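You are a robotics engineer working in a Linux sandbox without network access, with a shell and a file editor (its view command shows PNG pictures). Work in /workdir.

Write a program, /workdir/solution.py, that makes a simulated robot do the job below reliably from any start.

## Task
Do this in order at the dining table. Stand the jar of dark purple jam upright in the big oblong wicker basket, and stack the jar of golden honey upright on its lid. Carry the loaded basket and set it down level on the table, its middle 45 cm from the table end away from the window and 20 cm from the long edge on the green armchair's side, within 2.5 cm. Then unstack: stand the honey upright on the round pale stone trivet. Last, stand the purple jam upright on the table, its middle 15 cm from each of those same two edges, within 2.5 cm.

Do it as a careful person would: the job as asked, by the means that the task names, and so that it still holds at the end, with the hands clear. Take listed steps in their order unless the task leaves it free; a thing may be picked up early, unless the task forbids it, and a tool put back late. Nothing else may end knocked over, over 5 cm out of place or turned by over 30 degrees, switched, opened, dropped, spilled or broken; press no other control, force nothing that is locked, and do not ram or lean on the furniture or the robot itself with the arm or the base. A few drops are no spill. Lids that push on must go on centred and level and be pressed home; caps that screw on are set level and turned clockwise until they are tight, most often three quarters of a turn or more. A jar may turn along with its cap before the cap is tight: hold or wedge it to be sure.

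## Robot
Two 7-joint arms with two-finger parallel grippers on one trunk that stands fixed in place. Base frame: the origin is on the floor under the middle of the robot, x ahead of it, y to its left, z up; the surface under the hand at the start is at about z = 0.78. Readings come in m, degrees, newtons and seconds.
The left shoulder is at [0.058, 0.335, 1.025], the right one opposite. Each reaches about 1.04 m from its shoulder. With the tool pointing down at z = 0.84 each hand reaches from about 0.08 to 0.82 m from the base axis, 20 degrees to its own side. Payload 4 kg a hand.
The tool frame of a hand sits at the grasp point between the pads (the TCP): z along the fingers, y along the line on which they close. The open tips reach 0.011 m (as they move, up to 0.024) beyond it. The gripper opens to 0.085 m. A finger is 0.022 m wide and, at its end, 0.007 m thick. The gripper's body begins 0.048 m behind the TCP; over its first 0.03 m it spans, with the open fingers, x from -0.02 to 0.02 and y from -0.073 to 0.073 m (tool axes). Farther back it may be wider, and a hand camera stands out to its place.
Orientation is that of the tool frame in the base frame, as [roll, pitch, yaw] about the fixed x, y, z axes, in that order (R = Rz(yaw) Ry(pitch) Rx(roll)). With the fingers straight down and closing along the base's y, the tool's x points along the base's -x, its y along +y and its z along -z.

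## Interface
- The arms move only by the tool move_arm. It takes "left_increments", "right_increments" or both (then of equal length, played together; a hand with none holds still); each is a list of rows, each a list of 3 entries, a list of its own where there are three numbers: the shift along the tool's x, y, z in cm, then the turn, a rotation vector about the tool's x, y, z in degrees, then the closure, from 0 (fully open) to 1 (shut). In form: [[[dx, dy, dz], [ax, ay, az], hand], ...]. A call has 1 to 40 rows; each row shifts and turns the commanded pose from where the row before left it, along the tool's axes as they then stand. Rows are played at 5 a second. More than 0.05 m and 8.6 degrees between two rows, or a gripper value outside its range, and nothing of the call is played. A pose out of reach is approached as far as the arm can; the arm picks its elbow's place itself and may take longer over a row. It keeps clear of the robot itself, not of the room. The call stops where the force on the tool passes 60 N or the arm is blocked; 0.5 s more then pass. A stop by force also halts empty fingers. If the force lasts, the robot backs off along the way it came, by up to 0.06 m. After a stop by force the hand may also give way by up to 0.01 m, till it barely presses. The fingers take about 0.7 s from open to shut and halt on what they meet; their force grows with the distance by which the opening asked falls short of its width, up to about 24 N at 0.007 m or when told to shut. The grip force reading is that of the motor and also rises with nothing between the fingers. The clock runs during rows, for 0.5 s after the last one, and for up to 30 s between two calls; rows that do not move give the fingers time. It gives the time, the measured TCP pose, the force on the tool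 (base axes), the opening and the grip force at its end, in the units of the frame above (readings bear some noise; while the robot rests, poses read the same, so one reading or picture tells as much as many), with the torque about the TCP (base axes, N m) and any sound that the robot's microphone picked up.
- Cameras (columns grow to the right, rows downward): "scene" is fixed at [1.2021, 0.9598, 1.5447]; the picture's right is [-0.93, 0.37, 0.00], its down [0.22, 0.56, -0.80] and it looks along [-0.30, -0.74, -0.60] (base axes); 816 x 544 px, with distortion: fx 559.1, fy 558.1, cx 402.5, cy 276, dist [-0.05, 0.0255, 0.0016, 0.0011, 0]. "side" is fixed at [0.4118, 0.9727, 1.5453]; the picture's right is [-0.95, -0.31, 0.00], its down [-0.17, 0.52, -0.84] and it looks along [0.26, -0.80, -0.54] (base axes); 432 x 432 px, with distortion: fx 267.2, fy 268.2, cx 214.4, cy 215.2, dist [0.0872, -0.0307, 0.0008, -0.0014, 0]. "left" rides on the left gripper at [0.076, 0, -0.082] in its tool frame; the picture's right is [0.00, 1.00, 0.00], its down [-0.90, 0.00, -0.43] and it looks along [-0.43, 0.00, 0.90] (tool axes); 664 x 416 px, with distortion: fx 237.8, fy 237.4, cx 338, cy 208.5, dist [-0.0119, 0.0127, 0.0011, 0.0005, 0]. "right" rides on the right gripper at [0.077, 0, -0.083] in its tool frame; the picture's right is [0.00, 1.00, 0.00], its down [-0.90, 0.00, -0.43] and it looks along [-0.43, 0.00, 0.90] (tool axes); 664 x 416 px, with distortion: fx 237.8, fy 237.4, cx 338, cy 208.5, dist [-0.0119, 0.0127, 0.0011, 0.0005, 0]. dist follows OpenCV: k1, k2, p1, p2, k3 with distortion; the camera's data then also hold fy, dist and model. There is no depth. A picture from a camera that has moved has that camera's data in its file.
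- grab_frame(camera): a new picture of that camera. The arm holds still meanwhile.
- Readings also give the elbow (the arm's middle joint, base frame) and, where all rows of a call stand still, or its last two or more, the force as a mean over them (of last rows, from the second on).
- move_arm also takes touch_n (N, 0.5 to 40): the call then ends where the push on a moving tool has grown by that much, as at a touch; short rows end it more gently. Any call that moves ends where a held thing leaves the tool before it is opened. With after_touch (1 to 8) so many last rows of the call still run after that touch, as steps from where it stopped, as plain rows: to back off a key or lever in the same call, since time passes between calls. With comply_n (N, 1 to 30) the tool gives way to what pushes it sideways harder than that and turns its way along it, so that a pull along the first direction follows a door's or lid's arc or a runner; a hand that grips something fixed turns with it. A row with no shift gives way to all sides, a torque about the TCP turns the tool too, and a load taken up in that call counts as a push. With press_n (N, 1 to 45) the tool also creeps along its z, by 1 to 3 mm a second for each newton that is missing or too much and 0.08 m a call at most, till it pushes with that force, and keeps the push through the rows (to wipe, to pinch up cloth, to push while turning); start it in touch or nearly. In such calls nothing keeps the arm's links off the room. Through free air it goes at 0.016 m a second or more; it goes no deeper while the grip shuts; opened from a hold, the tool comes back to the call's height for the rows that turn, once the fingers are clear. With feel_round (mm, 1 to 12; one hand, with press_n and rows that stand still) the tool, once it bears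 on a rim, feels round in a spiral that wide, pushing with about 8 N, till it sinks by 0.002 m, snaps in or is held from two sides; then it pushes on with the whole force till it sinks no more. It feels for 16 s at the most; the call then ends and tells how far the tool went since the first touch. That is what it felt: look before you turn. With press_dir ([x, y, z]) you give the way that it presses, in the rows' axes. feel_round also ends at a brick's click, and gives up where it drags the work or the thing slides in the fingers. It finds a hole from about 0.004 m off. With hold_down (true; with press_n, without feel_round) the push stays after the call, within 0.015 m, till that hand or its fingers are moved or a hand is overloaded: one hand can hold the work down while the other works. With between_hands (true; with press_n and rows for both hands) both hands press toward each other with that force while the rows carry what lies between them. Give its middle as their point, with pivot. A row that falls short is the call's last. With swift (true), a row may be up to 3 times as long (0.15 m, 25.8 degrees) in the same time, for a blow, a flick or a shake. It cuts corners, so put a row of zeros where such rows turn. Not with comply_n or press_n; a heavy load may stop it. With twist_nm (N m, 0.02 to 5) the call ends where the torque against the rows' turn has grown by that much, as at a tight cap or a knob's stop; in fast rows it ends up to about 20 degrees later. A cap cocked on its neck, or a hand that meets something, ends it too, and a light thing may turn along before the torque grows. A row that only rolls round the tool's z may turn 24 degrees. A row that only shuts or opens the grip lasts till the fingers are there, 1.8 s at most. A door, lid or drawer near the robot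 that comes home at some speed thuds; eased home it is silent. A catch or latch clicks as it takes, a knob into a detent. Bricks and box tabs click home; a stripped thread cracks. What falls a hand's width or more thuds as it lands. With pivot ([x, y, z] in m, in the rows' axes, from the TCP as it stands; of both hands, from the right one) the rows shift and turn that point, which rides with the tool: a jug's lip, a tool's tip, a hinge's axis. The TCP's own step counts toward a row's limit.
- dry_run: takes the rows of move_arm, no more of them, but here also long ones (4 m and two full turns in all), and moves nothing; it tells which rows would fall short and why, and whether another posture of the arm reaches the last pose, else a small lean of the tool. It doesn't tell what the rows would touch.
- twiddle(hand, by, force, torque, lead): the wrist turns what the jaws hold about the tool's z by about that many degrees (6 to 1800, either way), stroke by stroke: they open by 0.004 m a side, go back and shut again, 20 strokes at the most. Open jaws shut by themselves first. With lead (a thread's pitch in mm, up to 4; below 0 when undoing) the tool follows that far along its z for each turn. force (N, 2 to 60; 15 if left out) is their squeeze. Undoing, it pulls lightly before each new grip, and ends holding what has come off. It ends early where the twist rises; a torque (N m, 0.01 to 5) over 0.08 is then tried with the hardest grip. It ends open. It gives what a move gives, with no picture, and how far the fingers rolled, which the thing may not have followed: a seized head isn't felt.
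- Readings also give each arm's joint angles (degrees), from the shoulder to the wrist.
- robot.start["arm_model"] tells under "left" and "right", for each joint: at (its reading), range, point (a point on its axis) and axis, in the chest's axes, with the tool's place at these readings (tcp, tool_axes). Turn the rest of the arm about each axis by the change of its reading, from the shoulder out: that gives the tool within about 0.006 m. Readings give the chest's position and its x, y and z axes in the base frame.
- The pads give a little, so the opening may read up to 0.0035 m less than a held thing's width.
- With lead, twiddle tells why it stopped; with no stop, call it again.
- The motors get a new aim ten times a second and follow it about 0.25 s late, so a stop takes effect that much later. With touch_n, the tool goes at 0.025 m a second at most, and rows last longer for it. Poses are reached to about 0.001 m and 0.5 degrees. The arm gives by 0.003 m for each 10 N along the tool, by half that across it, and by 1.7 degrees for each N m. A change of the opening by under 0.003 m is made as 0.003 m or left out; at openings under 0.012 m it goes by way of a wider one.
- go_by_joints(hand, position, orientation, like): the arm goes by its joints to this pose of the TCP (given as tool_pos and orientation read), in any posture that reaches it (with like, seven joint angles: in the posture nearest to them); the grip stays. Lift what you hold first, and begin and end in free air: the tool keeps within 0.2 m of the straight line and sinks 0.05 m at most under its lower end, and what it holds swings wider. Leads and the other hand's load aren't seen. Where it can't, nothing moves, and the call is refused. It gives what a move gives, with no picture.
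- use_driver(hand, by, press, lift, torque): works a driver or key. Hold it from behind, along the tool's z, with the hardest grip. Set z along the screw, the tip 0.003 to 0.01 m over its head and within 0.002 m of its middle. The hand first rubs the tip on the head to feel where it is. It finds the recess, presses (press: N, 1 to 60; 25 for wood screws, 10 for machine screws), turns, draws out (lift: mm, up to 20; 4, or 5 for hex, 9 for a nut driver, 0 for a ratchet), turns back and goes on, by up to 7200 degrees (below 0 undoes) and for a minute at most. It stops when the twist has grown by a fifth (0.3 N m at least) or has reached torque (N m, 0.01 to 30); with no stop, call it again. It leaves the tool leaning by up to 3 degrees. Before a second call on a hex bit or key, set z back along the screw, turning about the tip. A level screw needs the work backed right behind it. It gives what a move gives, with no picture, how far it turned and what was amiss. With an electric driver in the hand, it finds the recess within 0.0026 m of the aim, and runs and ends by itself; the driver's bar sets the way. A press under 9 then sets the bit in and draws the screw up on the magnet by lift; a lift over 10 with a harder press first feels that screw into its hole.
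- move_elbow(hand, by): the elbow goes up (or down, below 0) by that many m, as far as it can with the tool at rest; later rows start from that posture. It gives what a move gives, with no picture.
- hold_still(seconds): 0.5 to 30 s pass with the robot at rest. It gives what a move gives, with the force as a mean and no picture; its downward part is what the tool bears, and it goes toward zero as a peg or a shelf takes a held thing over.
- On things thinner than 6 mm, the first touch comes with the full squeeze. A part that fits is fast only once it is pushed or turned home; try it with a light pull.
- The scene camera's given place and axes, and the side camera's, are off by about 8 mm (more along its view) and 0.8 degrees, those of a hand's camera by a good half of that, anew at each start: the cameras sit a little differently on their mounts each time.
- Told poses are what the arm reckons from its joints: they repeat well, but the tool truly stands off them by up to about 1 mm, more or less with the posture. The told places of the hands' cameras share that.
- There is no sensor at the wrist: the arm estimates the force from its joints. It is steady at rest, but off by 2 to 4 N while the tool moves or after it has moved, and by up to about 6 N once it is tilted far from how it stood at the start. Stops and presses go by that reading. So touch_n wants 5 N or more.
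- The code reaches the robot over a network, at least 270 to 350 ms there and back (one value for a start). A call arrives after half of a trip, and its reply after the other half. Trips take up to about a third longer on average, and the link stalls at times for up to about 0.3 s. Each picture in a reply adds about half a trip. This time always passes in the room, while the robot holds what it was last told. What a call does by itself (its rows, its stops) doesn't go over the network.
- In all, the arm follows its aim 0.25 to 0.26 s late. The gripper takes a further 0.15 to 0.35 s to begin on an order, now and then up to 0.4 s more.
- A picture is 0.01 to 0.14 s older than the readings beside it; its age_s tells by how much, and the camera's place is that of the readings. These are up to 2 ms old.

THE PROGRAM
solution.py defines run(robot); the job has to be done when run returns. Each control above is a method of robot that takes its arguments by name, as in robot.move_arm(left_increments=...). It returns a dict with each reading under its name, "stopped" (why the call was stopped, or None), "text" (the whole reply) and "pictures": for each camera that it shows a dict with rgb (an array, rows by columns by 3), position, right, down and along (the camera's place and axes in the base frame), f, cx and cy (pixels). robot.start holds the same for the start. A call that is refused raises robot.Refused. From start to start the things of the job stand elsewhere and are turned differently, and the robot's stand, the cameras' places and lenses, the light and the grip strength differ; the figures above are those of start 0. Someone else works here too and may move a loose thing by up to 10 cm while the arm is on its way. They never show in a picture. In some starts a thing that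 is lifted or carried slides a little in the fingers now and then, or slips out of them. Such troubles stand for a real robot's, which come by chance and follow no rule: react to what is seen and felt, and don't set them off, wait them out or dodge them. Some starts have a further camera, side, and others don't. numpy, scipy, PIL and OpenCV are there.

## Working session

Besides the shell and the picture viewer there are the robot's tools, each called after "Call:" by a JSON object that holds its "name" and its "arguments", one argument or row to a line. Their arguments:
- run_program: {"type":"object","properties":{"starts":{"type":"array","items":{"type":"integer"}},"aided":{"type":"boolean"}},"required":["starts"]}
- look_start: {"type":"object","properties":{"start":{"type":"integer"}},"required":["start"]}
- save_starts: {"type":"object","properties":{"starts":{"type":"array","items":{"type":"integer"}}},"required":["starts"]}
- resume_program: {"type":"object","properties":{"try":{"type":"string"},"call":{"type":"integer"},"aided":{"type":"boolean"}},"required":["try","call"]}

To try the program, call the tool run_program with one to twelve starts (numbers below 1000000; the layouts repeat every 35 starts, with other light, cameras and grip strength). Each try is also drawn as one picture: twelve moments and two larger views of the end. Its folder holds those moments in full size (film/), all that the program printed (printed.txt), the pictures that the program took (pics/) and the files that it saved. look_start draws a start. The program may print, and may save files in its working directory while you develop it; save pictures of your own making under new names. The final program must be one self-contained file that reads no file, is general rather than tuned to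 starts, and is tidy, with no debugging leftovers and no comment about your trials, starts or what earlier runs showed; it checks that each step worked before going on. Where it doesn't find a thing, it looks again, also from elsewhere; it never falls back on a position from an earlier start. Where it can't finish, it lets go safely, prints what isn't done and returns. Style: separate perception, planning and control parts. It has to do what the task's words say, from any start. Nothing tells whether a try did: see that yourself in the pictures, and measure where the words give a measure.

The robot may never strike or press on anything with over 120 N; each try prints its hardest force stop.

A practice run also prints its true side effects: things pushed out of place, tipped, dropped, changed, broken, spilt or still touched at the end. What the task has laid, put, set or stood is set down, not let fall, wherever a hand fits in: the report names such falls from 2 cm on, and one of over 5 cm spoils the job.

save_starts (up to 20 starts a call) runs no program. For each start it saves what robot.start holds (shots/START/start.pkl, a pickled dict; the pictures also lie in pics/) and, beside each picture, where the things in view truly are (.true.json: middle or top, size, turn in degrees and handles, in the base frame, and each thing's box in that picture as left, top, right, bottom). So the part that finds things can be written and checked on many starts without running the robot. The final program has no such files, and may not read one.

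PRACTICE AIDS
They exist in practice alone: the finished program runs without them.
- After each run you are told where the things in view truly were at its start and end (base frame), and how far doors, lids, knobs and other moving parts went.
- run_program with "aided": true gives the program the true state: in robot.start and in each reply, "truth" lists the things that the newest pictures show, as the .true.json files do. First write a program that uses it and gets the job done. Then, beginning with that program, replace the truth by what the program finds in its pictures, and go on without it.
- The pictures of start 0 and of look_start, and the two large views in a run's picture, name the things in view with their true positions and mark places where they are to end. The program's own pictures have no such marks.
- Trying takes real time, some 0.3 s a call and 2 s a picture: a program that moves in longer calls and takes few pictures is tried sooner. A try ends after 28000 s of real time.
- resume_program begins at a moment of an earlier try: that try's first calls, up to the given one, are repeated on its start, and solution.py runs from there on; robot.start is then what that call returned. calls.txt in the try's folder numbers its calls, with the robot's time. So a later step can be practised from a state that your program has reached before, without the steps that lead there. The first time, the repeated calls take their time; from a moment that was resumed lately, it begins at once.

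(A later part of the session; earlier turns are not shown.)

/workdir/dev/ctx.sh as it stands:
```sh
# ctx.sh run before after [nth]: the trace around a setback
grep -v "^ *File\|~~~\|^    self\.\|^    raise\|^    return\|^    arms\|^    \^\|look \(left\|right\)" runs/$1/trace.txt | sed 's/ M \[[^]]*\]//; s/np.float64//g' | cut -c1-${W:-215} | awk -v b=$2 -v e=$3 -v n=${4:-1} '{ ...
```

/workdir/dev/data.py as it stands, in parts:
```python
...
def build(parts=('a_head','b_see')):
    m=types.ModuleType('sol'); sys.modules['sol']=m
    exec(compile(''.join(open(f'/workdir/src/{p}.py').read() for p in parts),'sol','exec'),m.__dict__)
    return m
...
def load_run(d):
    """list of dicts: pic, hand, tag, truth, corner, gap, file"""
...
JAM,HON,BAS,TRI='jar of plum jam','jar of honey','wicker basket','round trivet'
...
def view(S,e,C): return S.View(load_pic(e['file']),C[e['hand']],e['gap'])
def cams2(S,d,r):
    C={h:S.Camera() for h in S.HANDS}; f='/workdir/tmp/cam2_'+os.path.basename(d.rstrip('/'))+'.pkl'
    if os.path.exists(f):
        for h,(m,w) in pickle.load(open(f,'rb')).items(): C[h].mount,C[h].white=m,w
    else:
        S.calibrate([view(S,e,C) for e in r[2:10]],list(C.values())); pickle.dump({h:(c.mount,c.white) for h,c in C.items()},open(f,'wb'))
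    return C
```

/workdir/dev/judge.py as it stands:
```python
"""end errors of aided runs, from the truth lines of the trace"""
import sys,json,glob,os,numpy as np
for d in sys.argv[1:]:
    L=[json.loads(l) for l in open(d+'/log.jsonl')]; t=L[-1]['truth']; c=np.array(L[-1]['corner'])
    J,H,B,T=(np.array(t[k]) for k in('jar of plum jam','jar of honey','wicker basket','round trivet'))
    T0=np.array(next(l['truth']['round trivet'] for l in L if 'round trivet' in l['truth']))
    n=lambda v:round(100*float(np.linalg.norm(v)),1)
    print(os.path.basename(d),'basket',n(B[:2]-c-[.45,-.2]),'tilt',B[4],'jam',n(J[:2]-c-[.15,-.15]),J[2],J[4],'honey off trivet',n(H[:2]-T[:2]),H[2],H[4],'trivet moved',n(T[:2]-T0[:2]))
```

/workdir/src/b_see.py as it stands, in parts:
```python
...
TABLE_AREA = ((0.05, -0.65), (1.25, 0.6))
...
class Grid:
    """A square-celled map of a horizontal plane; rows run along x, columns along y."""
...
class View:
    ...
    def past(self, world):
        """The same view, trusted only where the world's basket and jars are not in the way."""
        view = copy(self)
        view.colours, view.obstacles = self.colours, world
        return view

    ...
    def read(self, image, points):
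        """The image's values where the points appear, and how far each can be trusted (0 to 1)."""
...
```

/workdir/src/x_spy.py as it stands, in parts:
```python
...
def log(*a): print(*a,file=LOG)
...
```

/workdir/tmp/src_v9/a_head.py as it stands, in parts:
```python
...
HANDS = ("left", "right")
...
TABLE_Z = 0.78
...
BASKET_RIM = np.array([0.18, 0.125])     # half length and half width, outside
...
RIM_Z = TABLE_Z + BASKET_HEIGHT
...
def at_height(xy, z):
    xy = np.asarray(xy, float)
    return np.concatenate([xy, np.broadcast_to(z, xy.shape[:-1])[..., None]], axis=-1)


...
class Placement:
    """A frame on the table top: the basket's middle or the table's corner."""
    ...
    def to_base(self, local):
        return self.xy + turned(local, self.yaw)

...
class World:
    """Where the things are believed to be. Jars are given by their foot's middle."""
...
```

Call:
{"name": "run_program", "arguments": {
  "starts": [39,52,88,71,72,73,75,76,77,80,84,86],
  "aided": true
}}

```text
start 39: the program ran to its end; ended at 425 s after 181 calls; force stops 0; side effects: none; picture: runs/012_start39/film.png
truly, at the start (base frame, m): jar of plum jam middle [0.313, 0.234, 0.827], turned -34.0 degrees; wicker basket top [0.358, -0.041, 0.788], turned 180.0 degrees; jar of honey middle [0.571, 0.273, 0.827], turned 87.0 degrees; wicker basket middle [0.358, -0.041, 0.845], turned 180.0 degrees; dining table top [0.85, 0.18, 0.78], turned 180.0 degrees; round trivet middle [0.839, 0.078, 0.79], turned -124.0 degrees; remote control power key middle [0.47, -0.34, 0.801], slid to -0.0 (shut 0.0, open 0.003); remote control middle [0.4, -0.34, 0.789], turned -90.0 degrees
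truly, at the end (base frame, m): jar of plum jam middle [0.33, 0.207, 0.827], turned -10.0 degrees; wicker basket top [0.626, 0.161, 0.788], turned -127.0 degrees; jar of honey middle [0.84, 0.076, 0.846], turned 133.0 degrees; wicker basket middle [0.626, 0.161, 0.845], turned -127.0 degrees; dining table top [0.85, 0.18, 0.78], turned 180.0 degrees; round trivet middle [0.839, 0.078, 0.79], turned -124.0 degrees; remote control power key middle [0.47, -0.34, 0.801], slid to -0.0 (shut 0.0, open 0.003); remote control middle [0.4, -0.34, 0.789], turned -90.0 degrees
truly, parts that move: remote control power key slides from 0 (shut) to 3 (open) mm: -0 at the start, -0 to -0 on the way, -0 at the end
re-approach honey
The job is done.
real time 809 cpu 36 robot time 423.6

start 52: the program ran to its end; ended at 414 s after 183 calls; force stops 0; side effects: none; picture: runs/012_start52/film.png
truly, at the start (base frame, m): jar of plum jam middle [0.679, 0.312, 0.827], turned 70.0 degrees; wicker basket top [0.49, -0.111, 0.788], turned 180.0 degrees; jar of honey middle [0.77, 0.167, 0.827], turned 129.0 degrees; wicker basket middle [0.49, -0.111, 0.845], turned 180.0 degrees; dining table top [0.85, 0.18, 0.78], turned 180.0 degrees; round trivet middle [0.9, -0.05, 0.79], turned 180.0 degrees; remote control middle [0.4, -0.34, 0.789], turned -90.0 degrees; remote control power key middle [0.47, -0.34, 0.801], slid to -0.0 (shut 0.0, open 0.003)
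truly, at the end (base frame, m): jar of plum jam middle [0.327, 0.204, 0.827], turned 29.0 degrees; wicker basket top [0.632, 0.159, 0.788], turned 180.0 degrees; jar of honey middle [0.883, -0.058, 0.846], turned 84.0 degrees; wicker basket middle [0.632, 0.159, 0.845], turned 180.0 degrees; dining table top [0.85, 0.18, 0.78], turned 180.0 degrees; round trivet middle [0.9, -0.05, 0.79], turned 180.0 degrees; remote control power key middle [0.47, -0.34, 0.801], slid to -0.0 (shut 0.0, open 0.003); remote control middle [0.4, -0.34, 0.789], turned -90.0 degrees
truly, parts that move: remote control power key slides from 0 (shut) to 3 (open) mm: -0 at the start, -0 to -0 on the way, -0 at the end
re-approach jam
The job is done.
real time 792 cpu 36 robot time 412.9

start 88: the program ran to its end; ended at 510 s after 217 calls; force stops 0; side effects: none; picture: runs/012_start88/film.png
truly, at the start (base frame, m): jar of plum jam middle [0.451, 0.272, 0.827], turned -112.0 degrees; wicker basket top [0.46, -0.091, 0.788], turned 180.0 degrees; jar of honey middle [0.562, 0.104, 0.827], turned 38.0 degrees; wicker basket middle [0.46, -0.091, 0.845], turned 180.0 degrees; dining table top [0.9, 0.18, 0.78], turned 180.0 degrees; round trivet middle [0.902, 0.061, 0.79], turned 100.0 degrees
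truly, at the end (base frame, m): jar of plum jam middle [0.382, 0.206, 0.827], turned -122.0 degrees; wicker basket top [0.679, 0.161, 0.788], turned -142.0 degrees; jar of honey middle [0.87, 0.024, 0.846], turned 87.0 degrees; wicker basket middle [0.679, 0.161, 0.845], turned -142.0 degrees; dining table top [0.9, 0.18, 0.78], turned 180.0 degrees; round trivet middle [0.902, 0.061, 0.79], turned 100.0 degrees; remote control power key middle [0.52, -0.34, 0.801], slid to -0.0 (shut 0.0, open 0.003); remote control middle [0.45, -0.34, 0.789], turned -90.0 degrees
truly, parts that move: remote control power key slides from 0 (shut) to 3 (open) mm: -0 at the start, -0 to -0 on the way, -0 at the end
Setback: the basket has slid in the fingers and needs a new hold
The job is done.
real time 1017 cpu 48 robot time 509.2

start 71: the program ran to its end; ended at 405 s after 173 calls; force stops 0; side effects: none; picture: runs/012_start71/film.png
truly, at the start (base frame, m): jar of plum jam middle [0.449, 0.116, 0.827], turned 85.0 degrees; wicker basket top [0.582, -0.216, 0.788], turned -180.0 degrees; jar of honey middle [0.795, 0.064, 0.827], turned 85.0 degrees; wicker basket middle [0.582, -0.216, 0.845], turned -180.0 degrees; dining table top [0.85, 0.13, 0.78], turned -180.0 degrees; round trivet middle [0.9, -0.1, 0.79], turned -180.0 degrees
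truly, at the end (base frame, m): jar of plum jam middle [0.33, 0.16, 0.827], turned 62.0 degrees; wicker basket top [0.631, 0.11, 0.788], turned 180.0 degrees; jar of honey middle [0.884, -0.102, 0.846], turned 51.0 degrees; wicker basket middle [0.631, 0.11, 0.845], turned 180.0 degrees; dining table top [0.85, 0.13, 0.78], turned -180.0 degrees; round trivet middle [0.9, -0.1, 0.79], turned -180.0 degrees; remote control power key middle [0.47, -0.39, 0.801], slid to -0.0 (shut 0.0, open 0.003); remote control middle [0.4, -0.39, 0.789], turned -90.0 degrees
truly, parts that move: remote control power key slides from 0 (shut) to 3 (open) mm: -0 at the start, -0 to -0 on the way, -0 at the end
The job is done.
real time 769 cpu 36 robot time 404.2

start 72: the program ran to its end; ended at 456 s after 198 calls; force stops 0; side effects: none; picture: runs/012_start72/film.png
truly, at the start (base frame, m): jar of plum jam middle [0.582, 0.211, 0.827], turned -45.0 degrees; wicker basket top [0.595, -0.116, 0.788], turned 180.0 degrees; jar of honey middle [0.459, 0.076, 0.827], turned 108.0 degrees; wicker basket middle [0.595, -0.116, 0.845], turned 180.0 degrees; dining table top [0.85, 0.18, 0.78], turned 180.0 degrees; round trivet middle [0.904, 0.031, 0.79], turned 169.0 degrees; remote control power key middle [0.47, -0.34, 0.801], slid to -0.0 (shut 0.0, open 0.003); remote control middle [0.4, -0.34, 0.789], turned -90.0 degrees
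truly, at the end (base frame, m): jar of plum jam middle [0.33, 0.209, 0.827], turned -63.0 degrees; wicker basket top [0.632, 0.158, 0.788], turned -158.0 degrees; jar of honey middle [0.876, 0.018, 0.846], turned 116.0 degrees; wicker basket middle [0.632, 0.158, 0.845], turned -158.0 degrees; dining table top [0.85, 0.18, 0.78], turned 180.0 degrees; round trivet middle [0.904, 0.031, 0.79], turned 169.0 degrees; remote control power key middle [0.47, -0.34, 0.801], slid to -0.0 (shut 0.0, open 0.003); remote control middle [0.4, -0.34, 0.789], turned -90.0 degrees
truly, parts that move: remote control power key slides from 0 (shut) to 3 (open) mm: -0 at the start, -0 to -0 on the way, -0 at the end
Setback: stopped in row 11 (right hand): the held thing left the tool; the commanded pose is now the measured one
The job is done.
real time 887 cpu 45 robot time 455.2

start 73: the program ran to its end; ended at 492 s after 207 calls; force stops 0; side effects: none; picture: runs/012_start73/film.png
truly, at the start (base frame, m): jar of plum jam middle [0.322, 0.163, 0.827], turned 33.0 degrees; wicker basket top [0.421, -0.242, 0.788], turned 180.0 degrees; jar of honey middle [0.663, 0.049, 0.827], turned 20.0 degrees; wicker basket middle [0.421, -0.242, 0.845], turned 180.0 degrees; dining table top [0.85, 0.08, 0.78], turned 180.0 degrees; round trivet middle [0.867, 0.071, 0.79], turned 27.0 degrees; remote control power key middle [0.47, -0.44, 0.801], slid to -0.0 (shut 0.0, open 0.003); remote control middle [0.4, -0.44, 0.789], turned -90.0 degrees
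truly, at the end (base frame, m): jar of plum jam middle [0.33, 0.11, 0.827], turned -73.0 degrees; wicker basket top [0.63, 0.056, 0.788], turned 113.0 degrees; jar of honey middle [0.864, 0.086, 0.846], turned -102.0 degrees; wicker basket middle [0.63, 0.056, 0.845], turned 113.0 degrees; dining table top [0.85, 0.08, 0.78], turned 180.0 degrees; round trivet middle [0.867, 0.071, 0.79], turned 27.0 degrees; remote control power key middle [0.47, -0.44, 0.801], slid to -0.0 (shut 0.0, open 0.003); remote control middle [0.4, -0.44, 0.789], turned -90.0 degrees
truly, parts that move: remote control power key slides from 0 (shut) to 3 (open) mm: -0 at the start, -0 to -0 on the way, -0 at the end
Setback: the jam has slid in the fingers and needs a new hold
The job is done.
real time 924 cpu 41 robot time 491.3

start 75: the program ran to its end; ended at 413 s after 175 calls; force stops 0; side effects: none; picture: runs/012_start75/film.png
truly, at the start (base frame, m): jar of plum jam middle [0.531, 0.24, 0.827], turned -179.0 degrees; wicker basket top [0.441, -0.179, 0.788], turned 180.0 degrees; jar of honey middle [0.435, 0.017, 0.827], turned -46.0 degrees; wicker basket middle [0.441, -0.179, 0.845], turned 180.0 degrees; dining table top [0.85, 0.13, 0.78], turned 180.0 degrees; round trivet middle [0.914, 0.048, 0.79], turned 98.0 degrees
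truly, at the end (base frame, m): jar of plum jam middle [0.333, 0.157, 0.827], turned -172.0 degrees; wicker basket top [0.631, 0.111, 0.788], turned -143.0 degrees; jar of honey middle [0.883, 0.011, 0.846], turned -9.0 degrees; wicker basket middle [0.631, 0.111, 0.845], turned -143.0 degrees; dining table top [0.85, 0.13, 0.78], turned 180.0 degrees; round trivet middle [0.914, 0.048, 0.79], turned 98.0 degrees; remote control power key middle [0.47, -0.39, 0.801], slid to -0.0 (shut 0.0, open 0.003); remote control middle [0.4, -0.39, 0.789], turned -90.0 degrees
truly, parts that move: remote control power key slides from 0 (shut) to 3 (open) mm: -0 at the start, -0 to -0 on the way, -0 at the end
The job is done.
real time 796 cpu 38 robot time 411.4

start 76: the program ran to its end; ended at 412 s after 170 calls; force stops 0; side effects: none; picture: runs/012_start76/film.png
truly, at the start (base frame, m): jar of plum jam middle [0.371, 0.212, 0.827], turned 162.0 degrees; wicker basket top [0.328, -0.217, 0.788], turned 180.0 degrees; jar of honey middle [0.659, 0.204, 0.827], turned 21.0 degrees; wicker basket middle [0.328, -0.217, 0.845], turned 180.0 degrees; dining table top [0.85, 0.13, 0.78], turned 180.0 degrees; round trivet middle [0.906, 0.084, 0.79], turned -98.0 degrees; remote control middle [0.4, -0.39, 0.789], turned -90.0 degrees
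truly, at the end (base frame, m): jar of plum jam middle [0.331, 0.162, 0.827], turned 65.0 degrees; wicker basket top [0.632, 0.11, 0.788], turned 112.0 degrees; jar of honey middle [0.899, 0.116, 0.846], turned -123.0 degrees; wicker basket middle [0.632, 0.11, 0.845], turned 112.0 degrees; dining table top [0.85, 0.13, 0.78], turned 180.0 degrees; round trivet middle [0.906, 0.084, 0.79], turned -98.0 degrees; remote control power key middle [0.47, -0.39, 0.801], slid to -0.0 (shut 0.0, open 0.003); remote control middle [0.4, -0.39, 0.789], turned -90.0 degrees
truly, parts that move: remote control power key slides from 0 (shut) to 3 (open) mm: -0 at the start, -0 to -0 on the way, -0 at the end
The job is done.
real time 797 cpu 38 robot time 410.3

start 77: the program ran to its end; ended at 449 s after 201 calls; force stops 0; side effects: none; picture: runs/012_start77/film.png
truly, at the start (base frame, m): jar of plum jam middle [0.422, 0.094, 0.827], turned 48.0 degrees; wicker basket top [0.361, -0.113, 0.788], turned 180.0 degrees; jar of honey middle [0.586, 0.146, 0.827], turned -60.0 degrees; wicker basket middle [0.361, -0.113, 0.845], turned 180.0 degrees; dining table top [0.85, 0.18, 0.78], turned 180.0 degrees; round trivet middle [0.825, 0.012, 0.79], turned -89.0 degrees; remote control power key middle [0.47, -0.34, 0.801], slid to -0.0 (shut 0.0, open 0.003); remote control middle [0.4, -0.34, 0.789], turned -90.0 degrees
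truly, at the end (base frame, m): jar of plum jam middle [0.328, 0.21, 0.827], turned 60.0 degrees; wicker basket top [0.627, 0.16, 0.788], turned -135.0 degrees; jar of honey middle [0.823, 0.012, 0.846], turned -74.0 degrees; wicker basket middle [0.627, 0.16, 0.845], turned -135.0 degrees; dining table top [0.85, 0.18, 0.78], turned 180.0 degrees; round trivet middle [0.825, 0.012, 0.79], turned -89.0 degrees; remote control power key middle [0.47, -0.34, 0.801], slid to -0.0 (shut 0.0, open 0.003); remote control middle [0.4, -0.34, 0.789], turned -90.0 degrees
truly, parts that move: remote control power key slides from 0 (shut) to 3 (open) mm: -0 at the start, -0 to -0 on the way, -0 at the end
Setback: stopped in row 10 (right hand): the held thing left the tool; the commanded pose is now the measured one
The job is done.
real time 839 cpu 40 robot time 448.3

start 80: the program ran to its end; ended at 388 s after 171 calls; force stops 0; side effects: none; picture: runs/012_start80/film.png
truly, at the start (base frame, m): jar of plum jam middle [0.467, 0.202, 0.827], turned 2.0 degrees; wicker basket top [0.384, -0.092, 0.788], turned 180.0 degrees; jar of honey middle [0.731, 0.299, 0.827], turned -147.0 degrees; wicker basket middle [0.384, -0.092, 0.845], turned 180.0 degrees; dining table top [0.85, 0.18, 0.78], turned 180.0 degrees; round trivet middle [0.81, 0.071, 0.79], turned -132.0 degrees; remote control middle [0.4, -0.34, 0.789], turned -90.0 degrees; remote control power key middle [0.47, -0.34, 0.801], slid to -0.0 (shut 0.0, open 0.003)
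truly, at the end (base frame, m): jar of plum jam middle [0.329, 0.204, 0.827], turned 22.0 degrees; wicker basket top [0.622, 0.163, 0.788], turned -120.0 degrees; jar of honey middle [0.793, 0.075, 0.846], turned -145.0 degrees; wicker basket middle [0.622, 0.163, 0.845], turned -120.0 degrees; dining table top [0.85, 0.18, 0.78], turned 180.0 degrees; round trivet middle [0.81, 0.071, 0.79], turned -132.0 degrees; remote control power key middle [0.47, -0.34, 0.801], slid to -0.0 (shut 0.0, open 0.003); remote control middle [0.4, -0.34, 0.789], turned -90.0 degrees
truly, parts that move: remote control power key slides from 0 (shut) to 3 (open) mm: -0 at the start, -0 to -0 on the way, -0 at the end
The job is done.
real time 748 cpu 33 robot time 386.9

start 84: the program ran to its end; ended at 1190 s after 439 calls; force stops 0; side effects: none; picture: runs/012_start84/film.png
truly, at the start (base frame, m): jar of plum jam middle [0.496, 0.24, 0.827], turned -96.0 degrees; wicker basket top [0.494, -0.181, 0.788], turned 180.0 degrees; jar of honey middle [0.687, 0.244, 0.827], turned -133.0 degrees; wicker basket middle [0.494, -0.181, 0.845], turned 180.0 degrees; dining table top [0.9, 0.13, 0.78], turned 180.0 degrees; round trivet middle [0.948, 0.047, 0.79], turned -35.0 degrees; remote control power key middle [0.52, -0.39, 0.801], slid to -0.0 (shut 0.0, open 0.003); remote control middle [0.45, -0.39, 0.789], turned -90.0 degrees
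truly, at the end (base frame, m): jar of plum jam middle [0.497, 0.249, 0.827], turned -95.0 degrees; wicker basket top [0.494, -0.181, 0.788], turned 180.0 degrees; jar of honey middle [0.687, 0.244, 0.827], turned -133.0 degrees; wicker basket middle [0.494, -0.181, 0.845], turned 180.0 degrees; dining table top [0.9, 0.13, 0.78], turned 180.0 degrees; round trivet middle [0.948, 0.047, 0.79], turned -35.0 degrees; remote control middle [0.45, -0.39, 0.789], turned -90.0 degrees; remote control power key middle [0.52, -0.39, 0.801], slid to -0.0 (shut 0.0, open 0.003)
truly, parts that move: remote control power key slides from 0 (shut) to 3 (open) mm: -0 at the start, -0 to -0 on the way, -0 at the end
SURVEY FAILED 8 the trivet is not in sight
Setback: the basket is not where it was
Setback: the basket is not where it was
Setback: the basket is not where it was
Setback: the basket is not where it was
Setback: the basket is not where it was
Setback: the basket is not where it was
Setback: the basket is not where it was
Setback: the basket is not where it was
Setback: the basket is not where it was
Setback: the basket is not where it was
Setback: the basket is not where it was
Setback: the basket is not where it was
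Not done: the jam to its place on the basket; the honey to its place on the jam; the basket to its place on the table; the honey to its place on the trivet; the jam to its place on the table
real time 1855 cpu 98 robot time 1190.2

start 86: the program ran to its end; ended at 418 s after 170 calls; force stops 0; side effects: none; picture: runs/012_start86/film.png
truly, at the start (base frame, m): jar of plum jam middle [0.348, 0.058, 0.827], turned -51.0 degrees; wicker basket top [0.573, -0.128, 0.788], turned 180.0 degrees; jar of honey middle [0.618, 0.164, 0.827], turned 47.0 degrees; wicker basket middle [0.573, -0.128, 0.845], turned 180.0 degrees; dining table top [0.85, 0.18, 0.78], turned 180.0 degrees; round trivet middle [0.902, 0.042, 0.79], turned -127.0 degrees; remote control power key middle [0.47, -0.34, 0.801], slid to -0.0 (shut 0.0, open 0.003); remote control middle [0.4, -0.34, 0.789], turned -90.0 degrees
truly, at the end (base frame, m): jar of plum jam middle [0.329, 0.207, 0.827], turned -30.0 degrees; wicker basket top [0.628, 0.159, 0.788], turned -150.0 degrees; jar of honey middle [0.872, 0.028, 0.846], turned 40.0 degrees; wicker basket middle [0.628, 0.159, 0.845], turned -150.0 degrees; dining table top [0.85, 0.18, 0.78], turned 180.0 degrees; round trivet middle [0.902, 0.042, 0.79], turned -127.0 degrees; remote control power key middle [0.47, -0.34, 0.801], slid to -0.0 (shut 0.0, open 0.003); remote control middle [0.4, -0.34, 0.789], turned -90.0 degrees
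truly, parts that move: remote control power key slides from 0 (shut) to 3 (open) mm: -0 at the start, -0 to -0 on the way, -0 at the end
The job is done.
real time 803 cpu 40 robot time 416.6
```

```bash
cd /workdir; python dev/judge.py runs/012_* | awk '{print $1,$3,$7,$13,$14,$15,$18}' | tr '\n' ';'; echo; grep -m3 "SURVEY" runs/012_start84/trace.txt | cut -c1-330; W=260 sh dev/ctx.sh 012_start84 8 1; cd dev; cat > h6.py <<'E'
from data import *
S=build(); globals().update({k:v for k,v in S.__dict__.items() if k[0]!='_'})
d=sys.argv[1]; r=load_run(d); C=cams2(S,d,r); print({h:(c.white,c.mount) for h,c in C.items()})
es=[e for e in r if e['tag']=='aim_jar'][:1]+[r[6],r[7]]
rows=[]
for e in es:
    v=view(S,e,C); col=v.colours
    rows.append(np.hstack([cv2.imread(e['file']),np.uint8(255*np.dstack([col['stone'],col['wicker'],col['gold']]))]))
cv2.imwrite('/workdir/tmp/h6.png',cv2.resize(np.vstack(rows),None,fx=0.8,fy=0.8,interpolation=cv2.INTER_AREA))
E
python h6.py ../runs/012_start84
```

```text
012_start39 0.4 0.3 0.2 0.846 0.0 0.0;012_start52 0.2 0.7 1.9 0.846 0.0 0.0;012_start71 0.1 0.0 1.6 0.846 0.0 0.0;012_start72 0.3 0.1 3.1 0.846 0.0 0.0;012_start73 0.4 0.0 1.5 0.846 0.0 0.0;012_start75 0.1 0.4 4.8 0.846 0.0 0.0;012_start76 0.2 0.2 3.3 0.846 0.0 0.0;012_start77 0.3 0.2 0.2 0.846 0.0 0.0;012_start80 0.9 0.6 1.7 0.846 0.0 0.0;012_start84 34.5 30.0 32.7 0.827 0.0 0.0;012_start86 0.2 0.3 3.3 0.846 0.0 0.0;012_start88 0.1 0.4 4.9 0.846 0.0 0.0;
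SURVEY FAILED 8 the trivet is not in sight
SURVEY 10 [0.2277 0.309 ] 0.25 jam [0.4944 0.2405 0.827 ] err [-1.6  0.5  0. ] | honey [0.6853 0.2456 0.827 ] err [-1.7  1.6  0. ] | basket [ 0.4932 -0.1819] err [-0.8 -0.9] yaw 0.2 err 0.2 | trivet [0.9451 0.0466] err [-2.9 -0.4]
SURVEY 6 [0.2277 0.309 ] 0.25 jam [0.4937 0.2421 0.827 ] err [-1.3  1.1  0. ] | honey [0.6849 0.2461 0.827 ] err [-2.1  2.1  0. ] | basket [ 0.493  -0.1815] err [-1.  -0.5] yaw 0.1 err 0.1 | trivet [0.9451 0.0475] err [-2.9  0.5]
      T jam [0.496, 0.241, 0.987, -96.0, 0]
  #37 115.2 move l n30 t12 [0.4916, 0.2407, 0.8636] [179.9, -14.8, -2.5] F [-0.3, 1.1, -3.6] g 0.0669 J [15, 24, 2, 118, 4, 24, -14]  
      T jam [0.494, 0.241, 0.84, -96.0, 0]
  #38 118.0 move l n13 t6 [0.4925, 0.2406, 0.851] [179.8, -14.8, -2.5] F [0.0, 1.9, -0.9] g 0.0669 J [15, 25, 2, 119, 4, 21, -14] stopped in row 10 (left hand): the force on the tool changed by as much as was asked; the  
      T jam [0.495, 0.241, 0.827, -96.0, 0]
  #39 119.8 move l n2 t [0.4925, 0.2405, 0.8511] [179.8, -14.9, -2.0] F [0.3, 1.2, 2.0] g 0.0852 J [15, 25, 3, 119, 4, 21, -15]  
      T jam [0.495, 0.241, 0.827, -95.0, 0]
  #40 121.7 move l n5 t [0.4706, 0.2413, 0.9339] [179.8, -14.9, -2.0] F [-0.1, 0.8, 0.2] g 0.0852 J [16, 14, 2, 116, 4, 36, -15]  
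SETBACK Traceback (most recent call last):
    w=_refind(views,world,thing)
{'left': (array([0.0238, 0.0091], dtype=float32), array([-0.0042,  0.004 ,  0.0123,  0.0039,  0.0021, -0.0028])), 'right': (array([0.0807, 0.019 ], dtype=float32), array([ 0.0041, -0.0003,  0.0024,  0.0004, -0.0029, -0.0015]))}
```

View /workdir/tmp/h6.png

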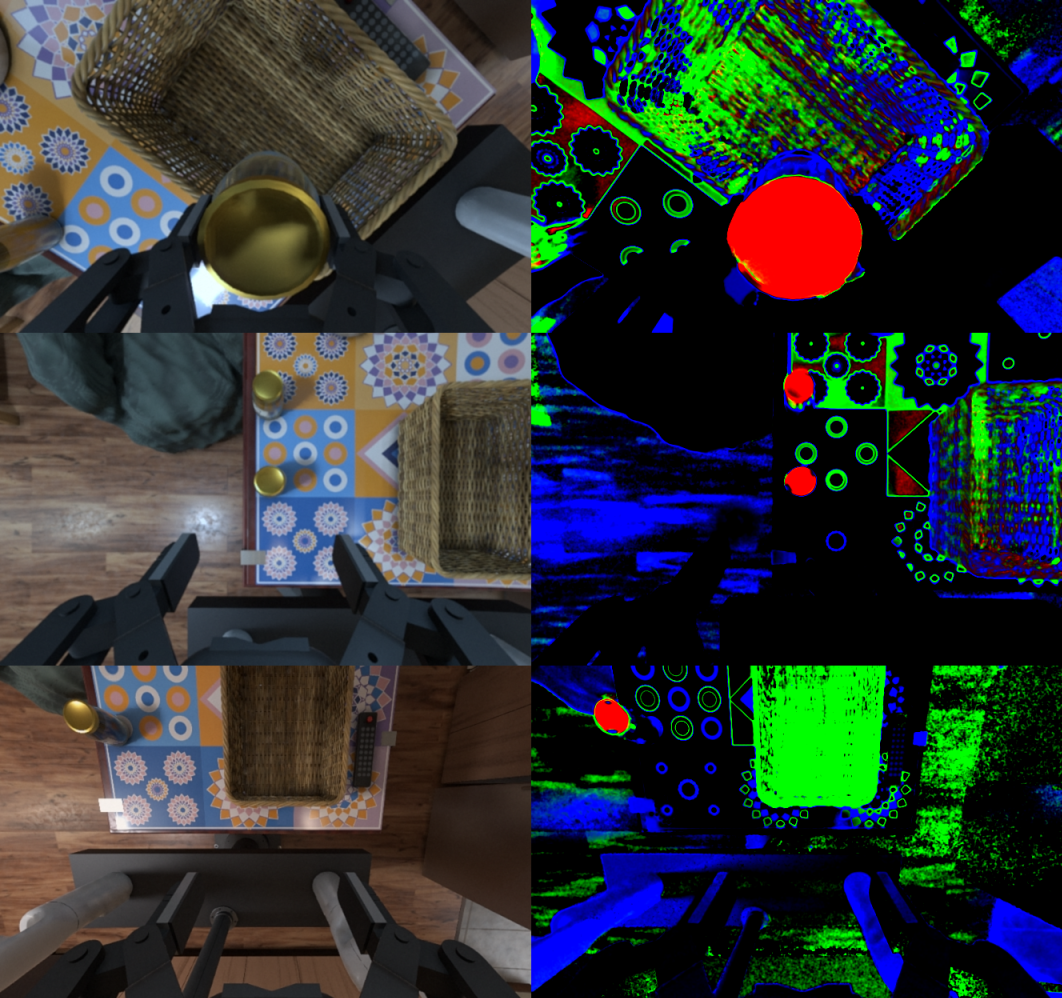

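```bash
cd /workdir/dev; cat > w1.py <<'E'
from data import *
S=build(); globals().update({k:v for k,v in S.__dict__.items() if k[0]!='_'})
out=[]
for d in sys.argv[2:]:
    r=load_run(d); C=cams2(S,d,r); es=r[2:10]; t=es[-1]['truth']; c=np.array(es[-1]['corner'])
    B=Placement(np.array(t[BAS][:2]),t[BAS][3])
    w=World(None,B,None,{'jam':np.array(t[JAM][:3])-[0,0,.047],'honey':np.array(t[HON][:3])-[0,0,.047]})
    g=Grid(*TABLE_AREA,0.004)
    for h in HANDS:
        rec=dict(run=os.path.basename(d),hand=h,white=C[h].white,cloth=[],wick=[],stone=[],gold=[])
        for e in es:
            if e['hand']!=h: continue
            v=view(S,e,C); sm=cv2.GaussianBlur(v.rgb,(0,0),0.8)
            def rd(p,vv=v):
                ch=[vv.read(sm[...,k],p) for k in range(3)]; ok=ch[0][1]>0.99
                return np.stack([x[0][ok] for x in ch],-1),p[ok]
            rgb,p=rd(at_height(g.xy,TABLE_Z)); rec['cloth'].append((rgb.astype(np.float16),p[:,:2].astype(np.float16)))
            rec['wick'].append(rd(at_height(B.to_base(Grid(-BASKET_RIM+.02,BASKET_RIM-.02,.005).xy),RIM_Z))[0])
            if TRI in t: rec['stone'].append(rd(at_height(Grid(np.array(t[TRI][:2])-.055,np.array(t[TRI][:2])+.055,.005).xy,.799),v.past(w))[0])
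            for j in(JAM,HON): rec['gold'].append(rd(at_height(Grid(np.array(t[j][:2])-.018,np.array(t[j][:2])+.018,.003).xy,.874),v.past(World(None,B)))[0])
        for k in('wick','stone','gold'): rec[k]=np.concatenate(rec[k]) if rec[k] else np.zeros((0,3))
        rec['corner']=c; out.append(rec)
pickle.dump(out,open(sys.argv[1],'wb'))
E
R=(../runs/009_* ../runs/010_* ../runs/011_* ../runs/012_*); time (python w1.py ../tmp/wa.pkl ${R[@]:0:24} & python w1.py ../tmp/wb.pkl ${R[@]:24}; wait)
cat > w2.py <<'E'
import pickle,numpy as np
np.set_printoptions(precision=3,suppress=True,linewidth=200)
R=pickle.load(open('../tmp/wa.pkl','rb'))+pickle.load(open('../tmp/wb.pkl','rb'))
def hue(rgb): l=np.log(rgb.astype(np.float32)+4); return l[...,:2]-l[...,1:]
def near(p): p=p.astype(np.float32); return (p[:,0]>0.26)&(p[:,0]<0.95)&(p[:,1]>-0.42)&(p[:,1]<0.24)
def bright(rec,key,q):
    hs=[]
    for rgb,p in rec['cloth']:
        rgb=rgb[near(p)].astype(np.float32); rgb=rgb[rgb.max(1)<245]
        if len(rgb)>200: k=key(rgb); hs.append(hue(rgb[k>np.percentile(k,q)]))
    return np.concatenate(hs)
def shift(h,c,rad,n=8):
    for _ in range(n): c=np.median(h[np.linalg.norm(h-c,axis=1)<rad],axis=0)
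    return c
est={'now':lambda r:r['white'],
 'grey':lambda r:bright(r,lambda x:x[:,1],0).mean(0),
 'G85':lambda r:np.median(bright(r,lambda x:x[:,1],85),0),
 'G92':lambda r:np.median(bright(r,lambda x:x[:,1],92),0),
 'min85':lambda r:np.median(bright(r,lambda x:x.min(1),85),0),
 'prod85':lambda r:np.median(bright(r,lambda x:x.prod(1),85),0),
 'prod92':lambda r:np.median(bright(r,lambda x:x.prod(1),92),0),
 'prod70':lambda r:np.median(bright(r,lambda x:x.prod(1),70),0),
 'G85s':lambda r:(lambda h:shift(h,np.median(h,0),0.12))(bright(r,lambda x:x[:,1],85)),
 'G70s':lambda r:(lambda h:shift(h,np.median(h,0),0.12))(bright(r,lambda x:x[:,1],70)),
}
W={k:np.array([np.median(hue(r[k]),0) if len(r[k])>50 else [np.nan]*2 for r in R]) for k in('wick','stone','gold')}
for k,w in W.items(): print('raw',k,np.nanmean(w,0),np.nanstd(w,0),np.nanmin(w,0),np.nanmax(w,0))
if __name__=='__main__':
  for n,f in est.items():
    e=np.array([f(r) for r in R]); print('%-7s'%n,e.mean(0),' | '.join(f'{k} {np.nanmean(w-e,0)} sd {np.nanstd(w-e,0)} max {np.nanmax(abs(w-e-np.nanmean(w-e,0)),0)}' for k,w in W.items() if k!='gold'))
  e=np.array([r['white'] for r in R]); res=W['wick']-e
  for i in np.argsort(res[:,0])[[0,1,2,3,4,-3,-2,-1]]: print(R[i]['run'],R[i]['hand'],'white',e[i],'wick',W['wick'][i],'stone',W['stone'][i],'G85',est['G85'](R[i]),'grey',est['grey'](R[i]))
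E
python w2.py
```

```text
raw wick [0.245 0.366] [0.046 0.051] [0.076 0.236] [0.323 0.48 ]
raw stone [0.054 0.046] [0.045 0.041] [-0.099 -0.055] [0.138 0.149]
raw gold [0.219 0.792] [0.049 0.073] [0.034 0.594] [0.33  0.989]
now     [0.061 0.001] wick [0.184 0.365] sd [0.023 0.033] max [0.132 0.139] | stone [-0.007  0.046] sd [0.021 0.02 ] max [0.116 0.11 ]
grey    [0.142 0.161] wick [0.103 0.205] sd [0.015 0.031] max [0.037 0.083] | stone [-0.088 -0.115] sd [0.018 0.021] max [0.106 0.055]
G85     [0.053 0.001] wick [0.192 0.366] sd [0.017 0.031] max [0.061 0.092] | stone [0.001 0.046] sd [0.014 0.015] max [0.1   0.048]
G92     [ 0.046 -0.003] wick [0.199 0.369] sd [0.017 0.031] max [0.07 0.09] | stone [0.008 0.05 ] sd [0.014 0.016] max [0.092 0.045]
min85   [ 0.053 -0.007] wick [0.192 0.373] sd [0.016 0.029] max [0.052 0.082] | stone [0.001 0.053] sd [0.013 0.015] max [0.101 0.051]
prod85  [ 0.054 -0.005] wick [0.191 0.371] sd [0.017 0.03 ] max [0.058 0.086] | stone [-0.     0.051] sd [0.014 0.015] max [0.102 0.049]
prod92  [ 0.047 -0.008] wick [0.198 0.374] sd [0.017 0.031] max [0.069 0.089] | stone [0.007 0.055] sd [0.015 0.016] max [0.1   0.047]
prod70  [ 0.066 -0.006] wick [0.179 0.373] sd [0.018 0.03 ] max [0.06  0.086] | stone [-0.012  0.053] sd [0.017 0.015] max [0.112 0.051]
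G85s    [0.051 0.003] wick [0.194 0.364] sd [0.015 0.029] max [0.048 0.078] | stone [0.002 0.044] sd [0.013 0.014] max [0.102 0.043]
G70s    [0.057 0.003] wick [0.188 0.364] sd [0.014 0.028] max [0.046 0.076] | stone [-0.003  0.044] sd [0.013 0.015] max [0.11  0.048]
012_start84 left white [0.024 0.009] wick [0.076 0.236] stone [-0.099 -0.055] G85 [-0.094 -0.116] grey [-0.03   0.047]
011_start59 left white [-0.016 -0.001] wick [0.096 0.299] stone [-0.088 -0.01 ] G85 [-0.092 -0.052] grey [-0.017  0.1  ]
012_start52 left white [ 0.016 -0.037] wick [0.162 0.283] stone [-0.015 -0.005] G85 [-0.018 -0.056] grey [0.081 0.135]
011_start52 left white [ 0.016 -0.037] wick [0.163 0.283] stone [-0.015 -0.006] G85 [-0.018 -0.057] grey [0.081 0.135]
010_start37 left white [ 0.052 -0.015] wick [0.205 0.29 ] stone [0.009 0.004] G85 [ 0.036 -0.004] grey [0.117 0.143]
012_start88 right white [0.092 0.045] wick [0.308 0.467] stone [0.092 0.105] G85 [0.097 0.071] grey [0.196 0.223]
011_start88 right white [0.092 0.045] wick [0.308 0.467] stone [0.092 0.105] G85 [0.097 0.071] grey [0.196 0.223]
010_start38 right white [0.081 0.001] wick [0.316 0.432] stone [0.089 0.057] G85 [ 0.063 -0.026] grey [0.194 0.213]
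real	0m46.122s
user	1m2.811s
sys	0m2.304s
```

```bash
cd /workdir; ls; ls runs | tail -15; wc -l src/*; cat dev/mk.sh
```

```text
__pycache__
dev
pics
runs
shots
solution.py
src
start0
tmp
011_start79
011_start82
011_start88
012_start39
012_start52
012_start71
012_start72
012_start73
012_start75
012_start76
012_start77
012_start80
012_start84
012_start86
012_start88
  201 src/a_head.py
  435 src/b_see.py
  355 src/c_plan.py
  379 src/d_control.py
   11 src/x_exp.py
   75 src/x_spy.py
   27 src/x_truth.py
 1483 total
cd /workdir/src; cat a_head.py b_see.py c_plan.py d_control.py $@ > ../solution.py; python -m py_compile ../solution.py && wc -l ../solution.py
```

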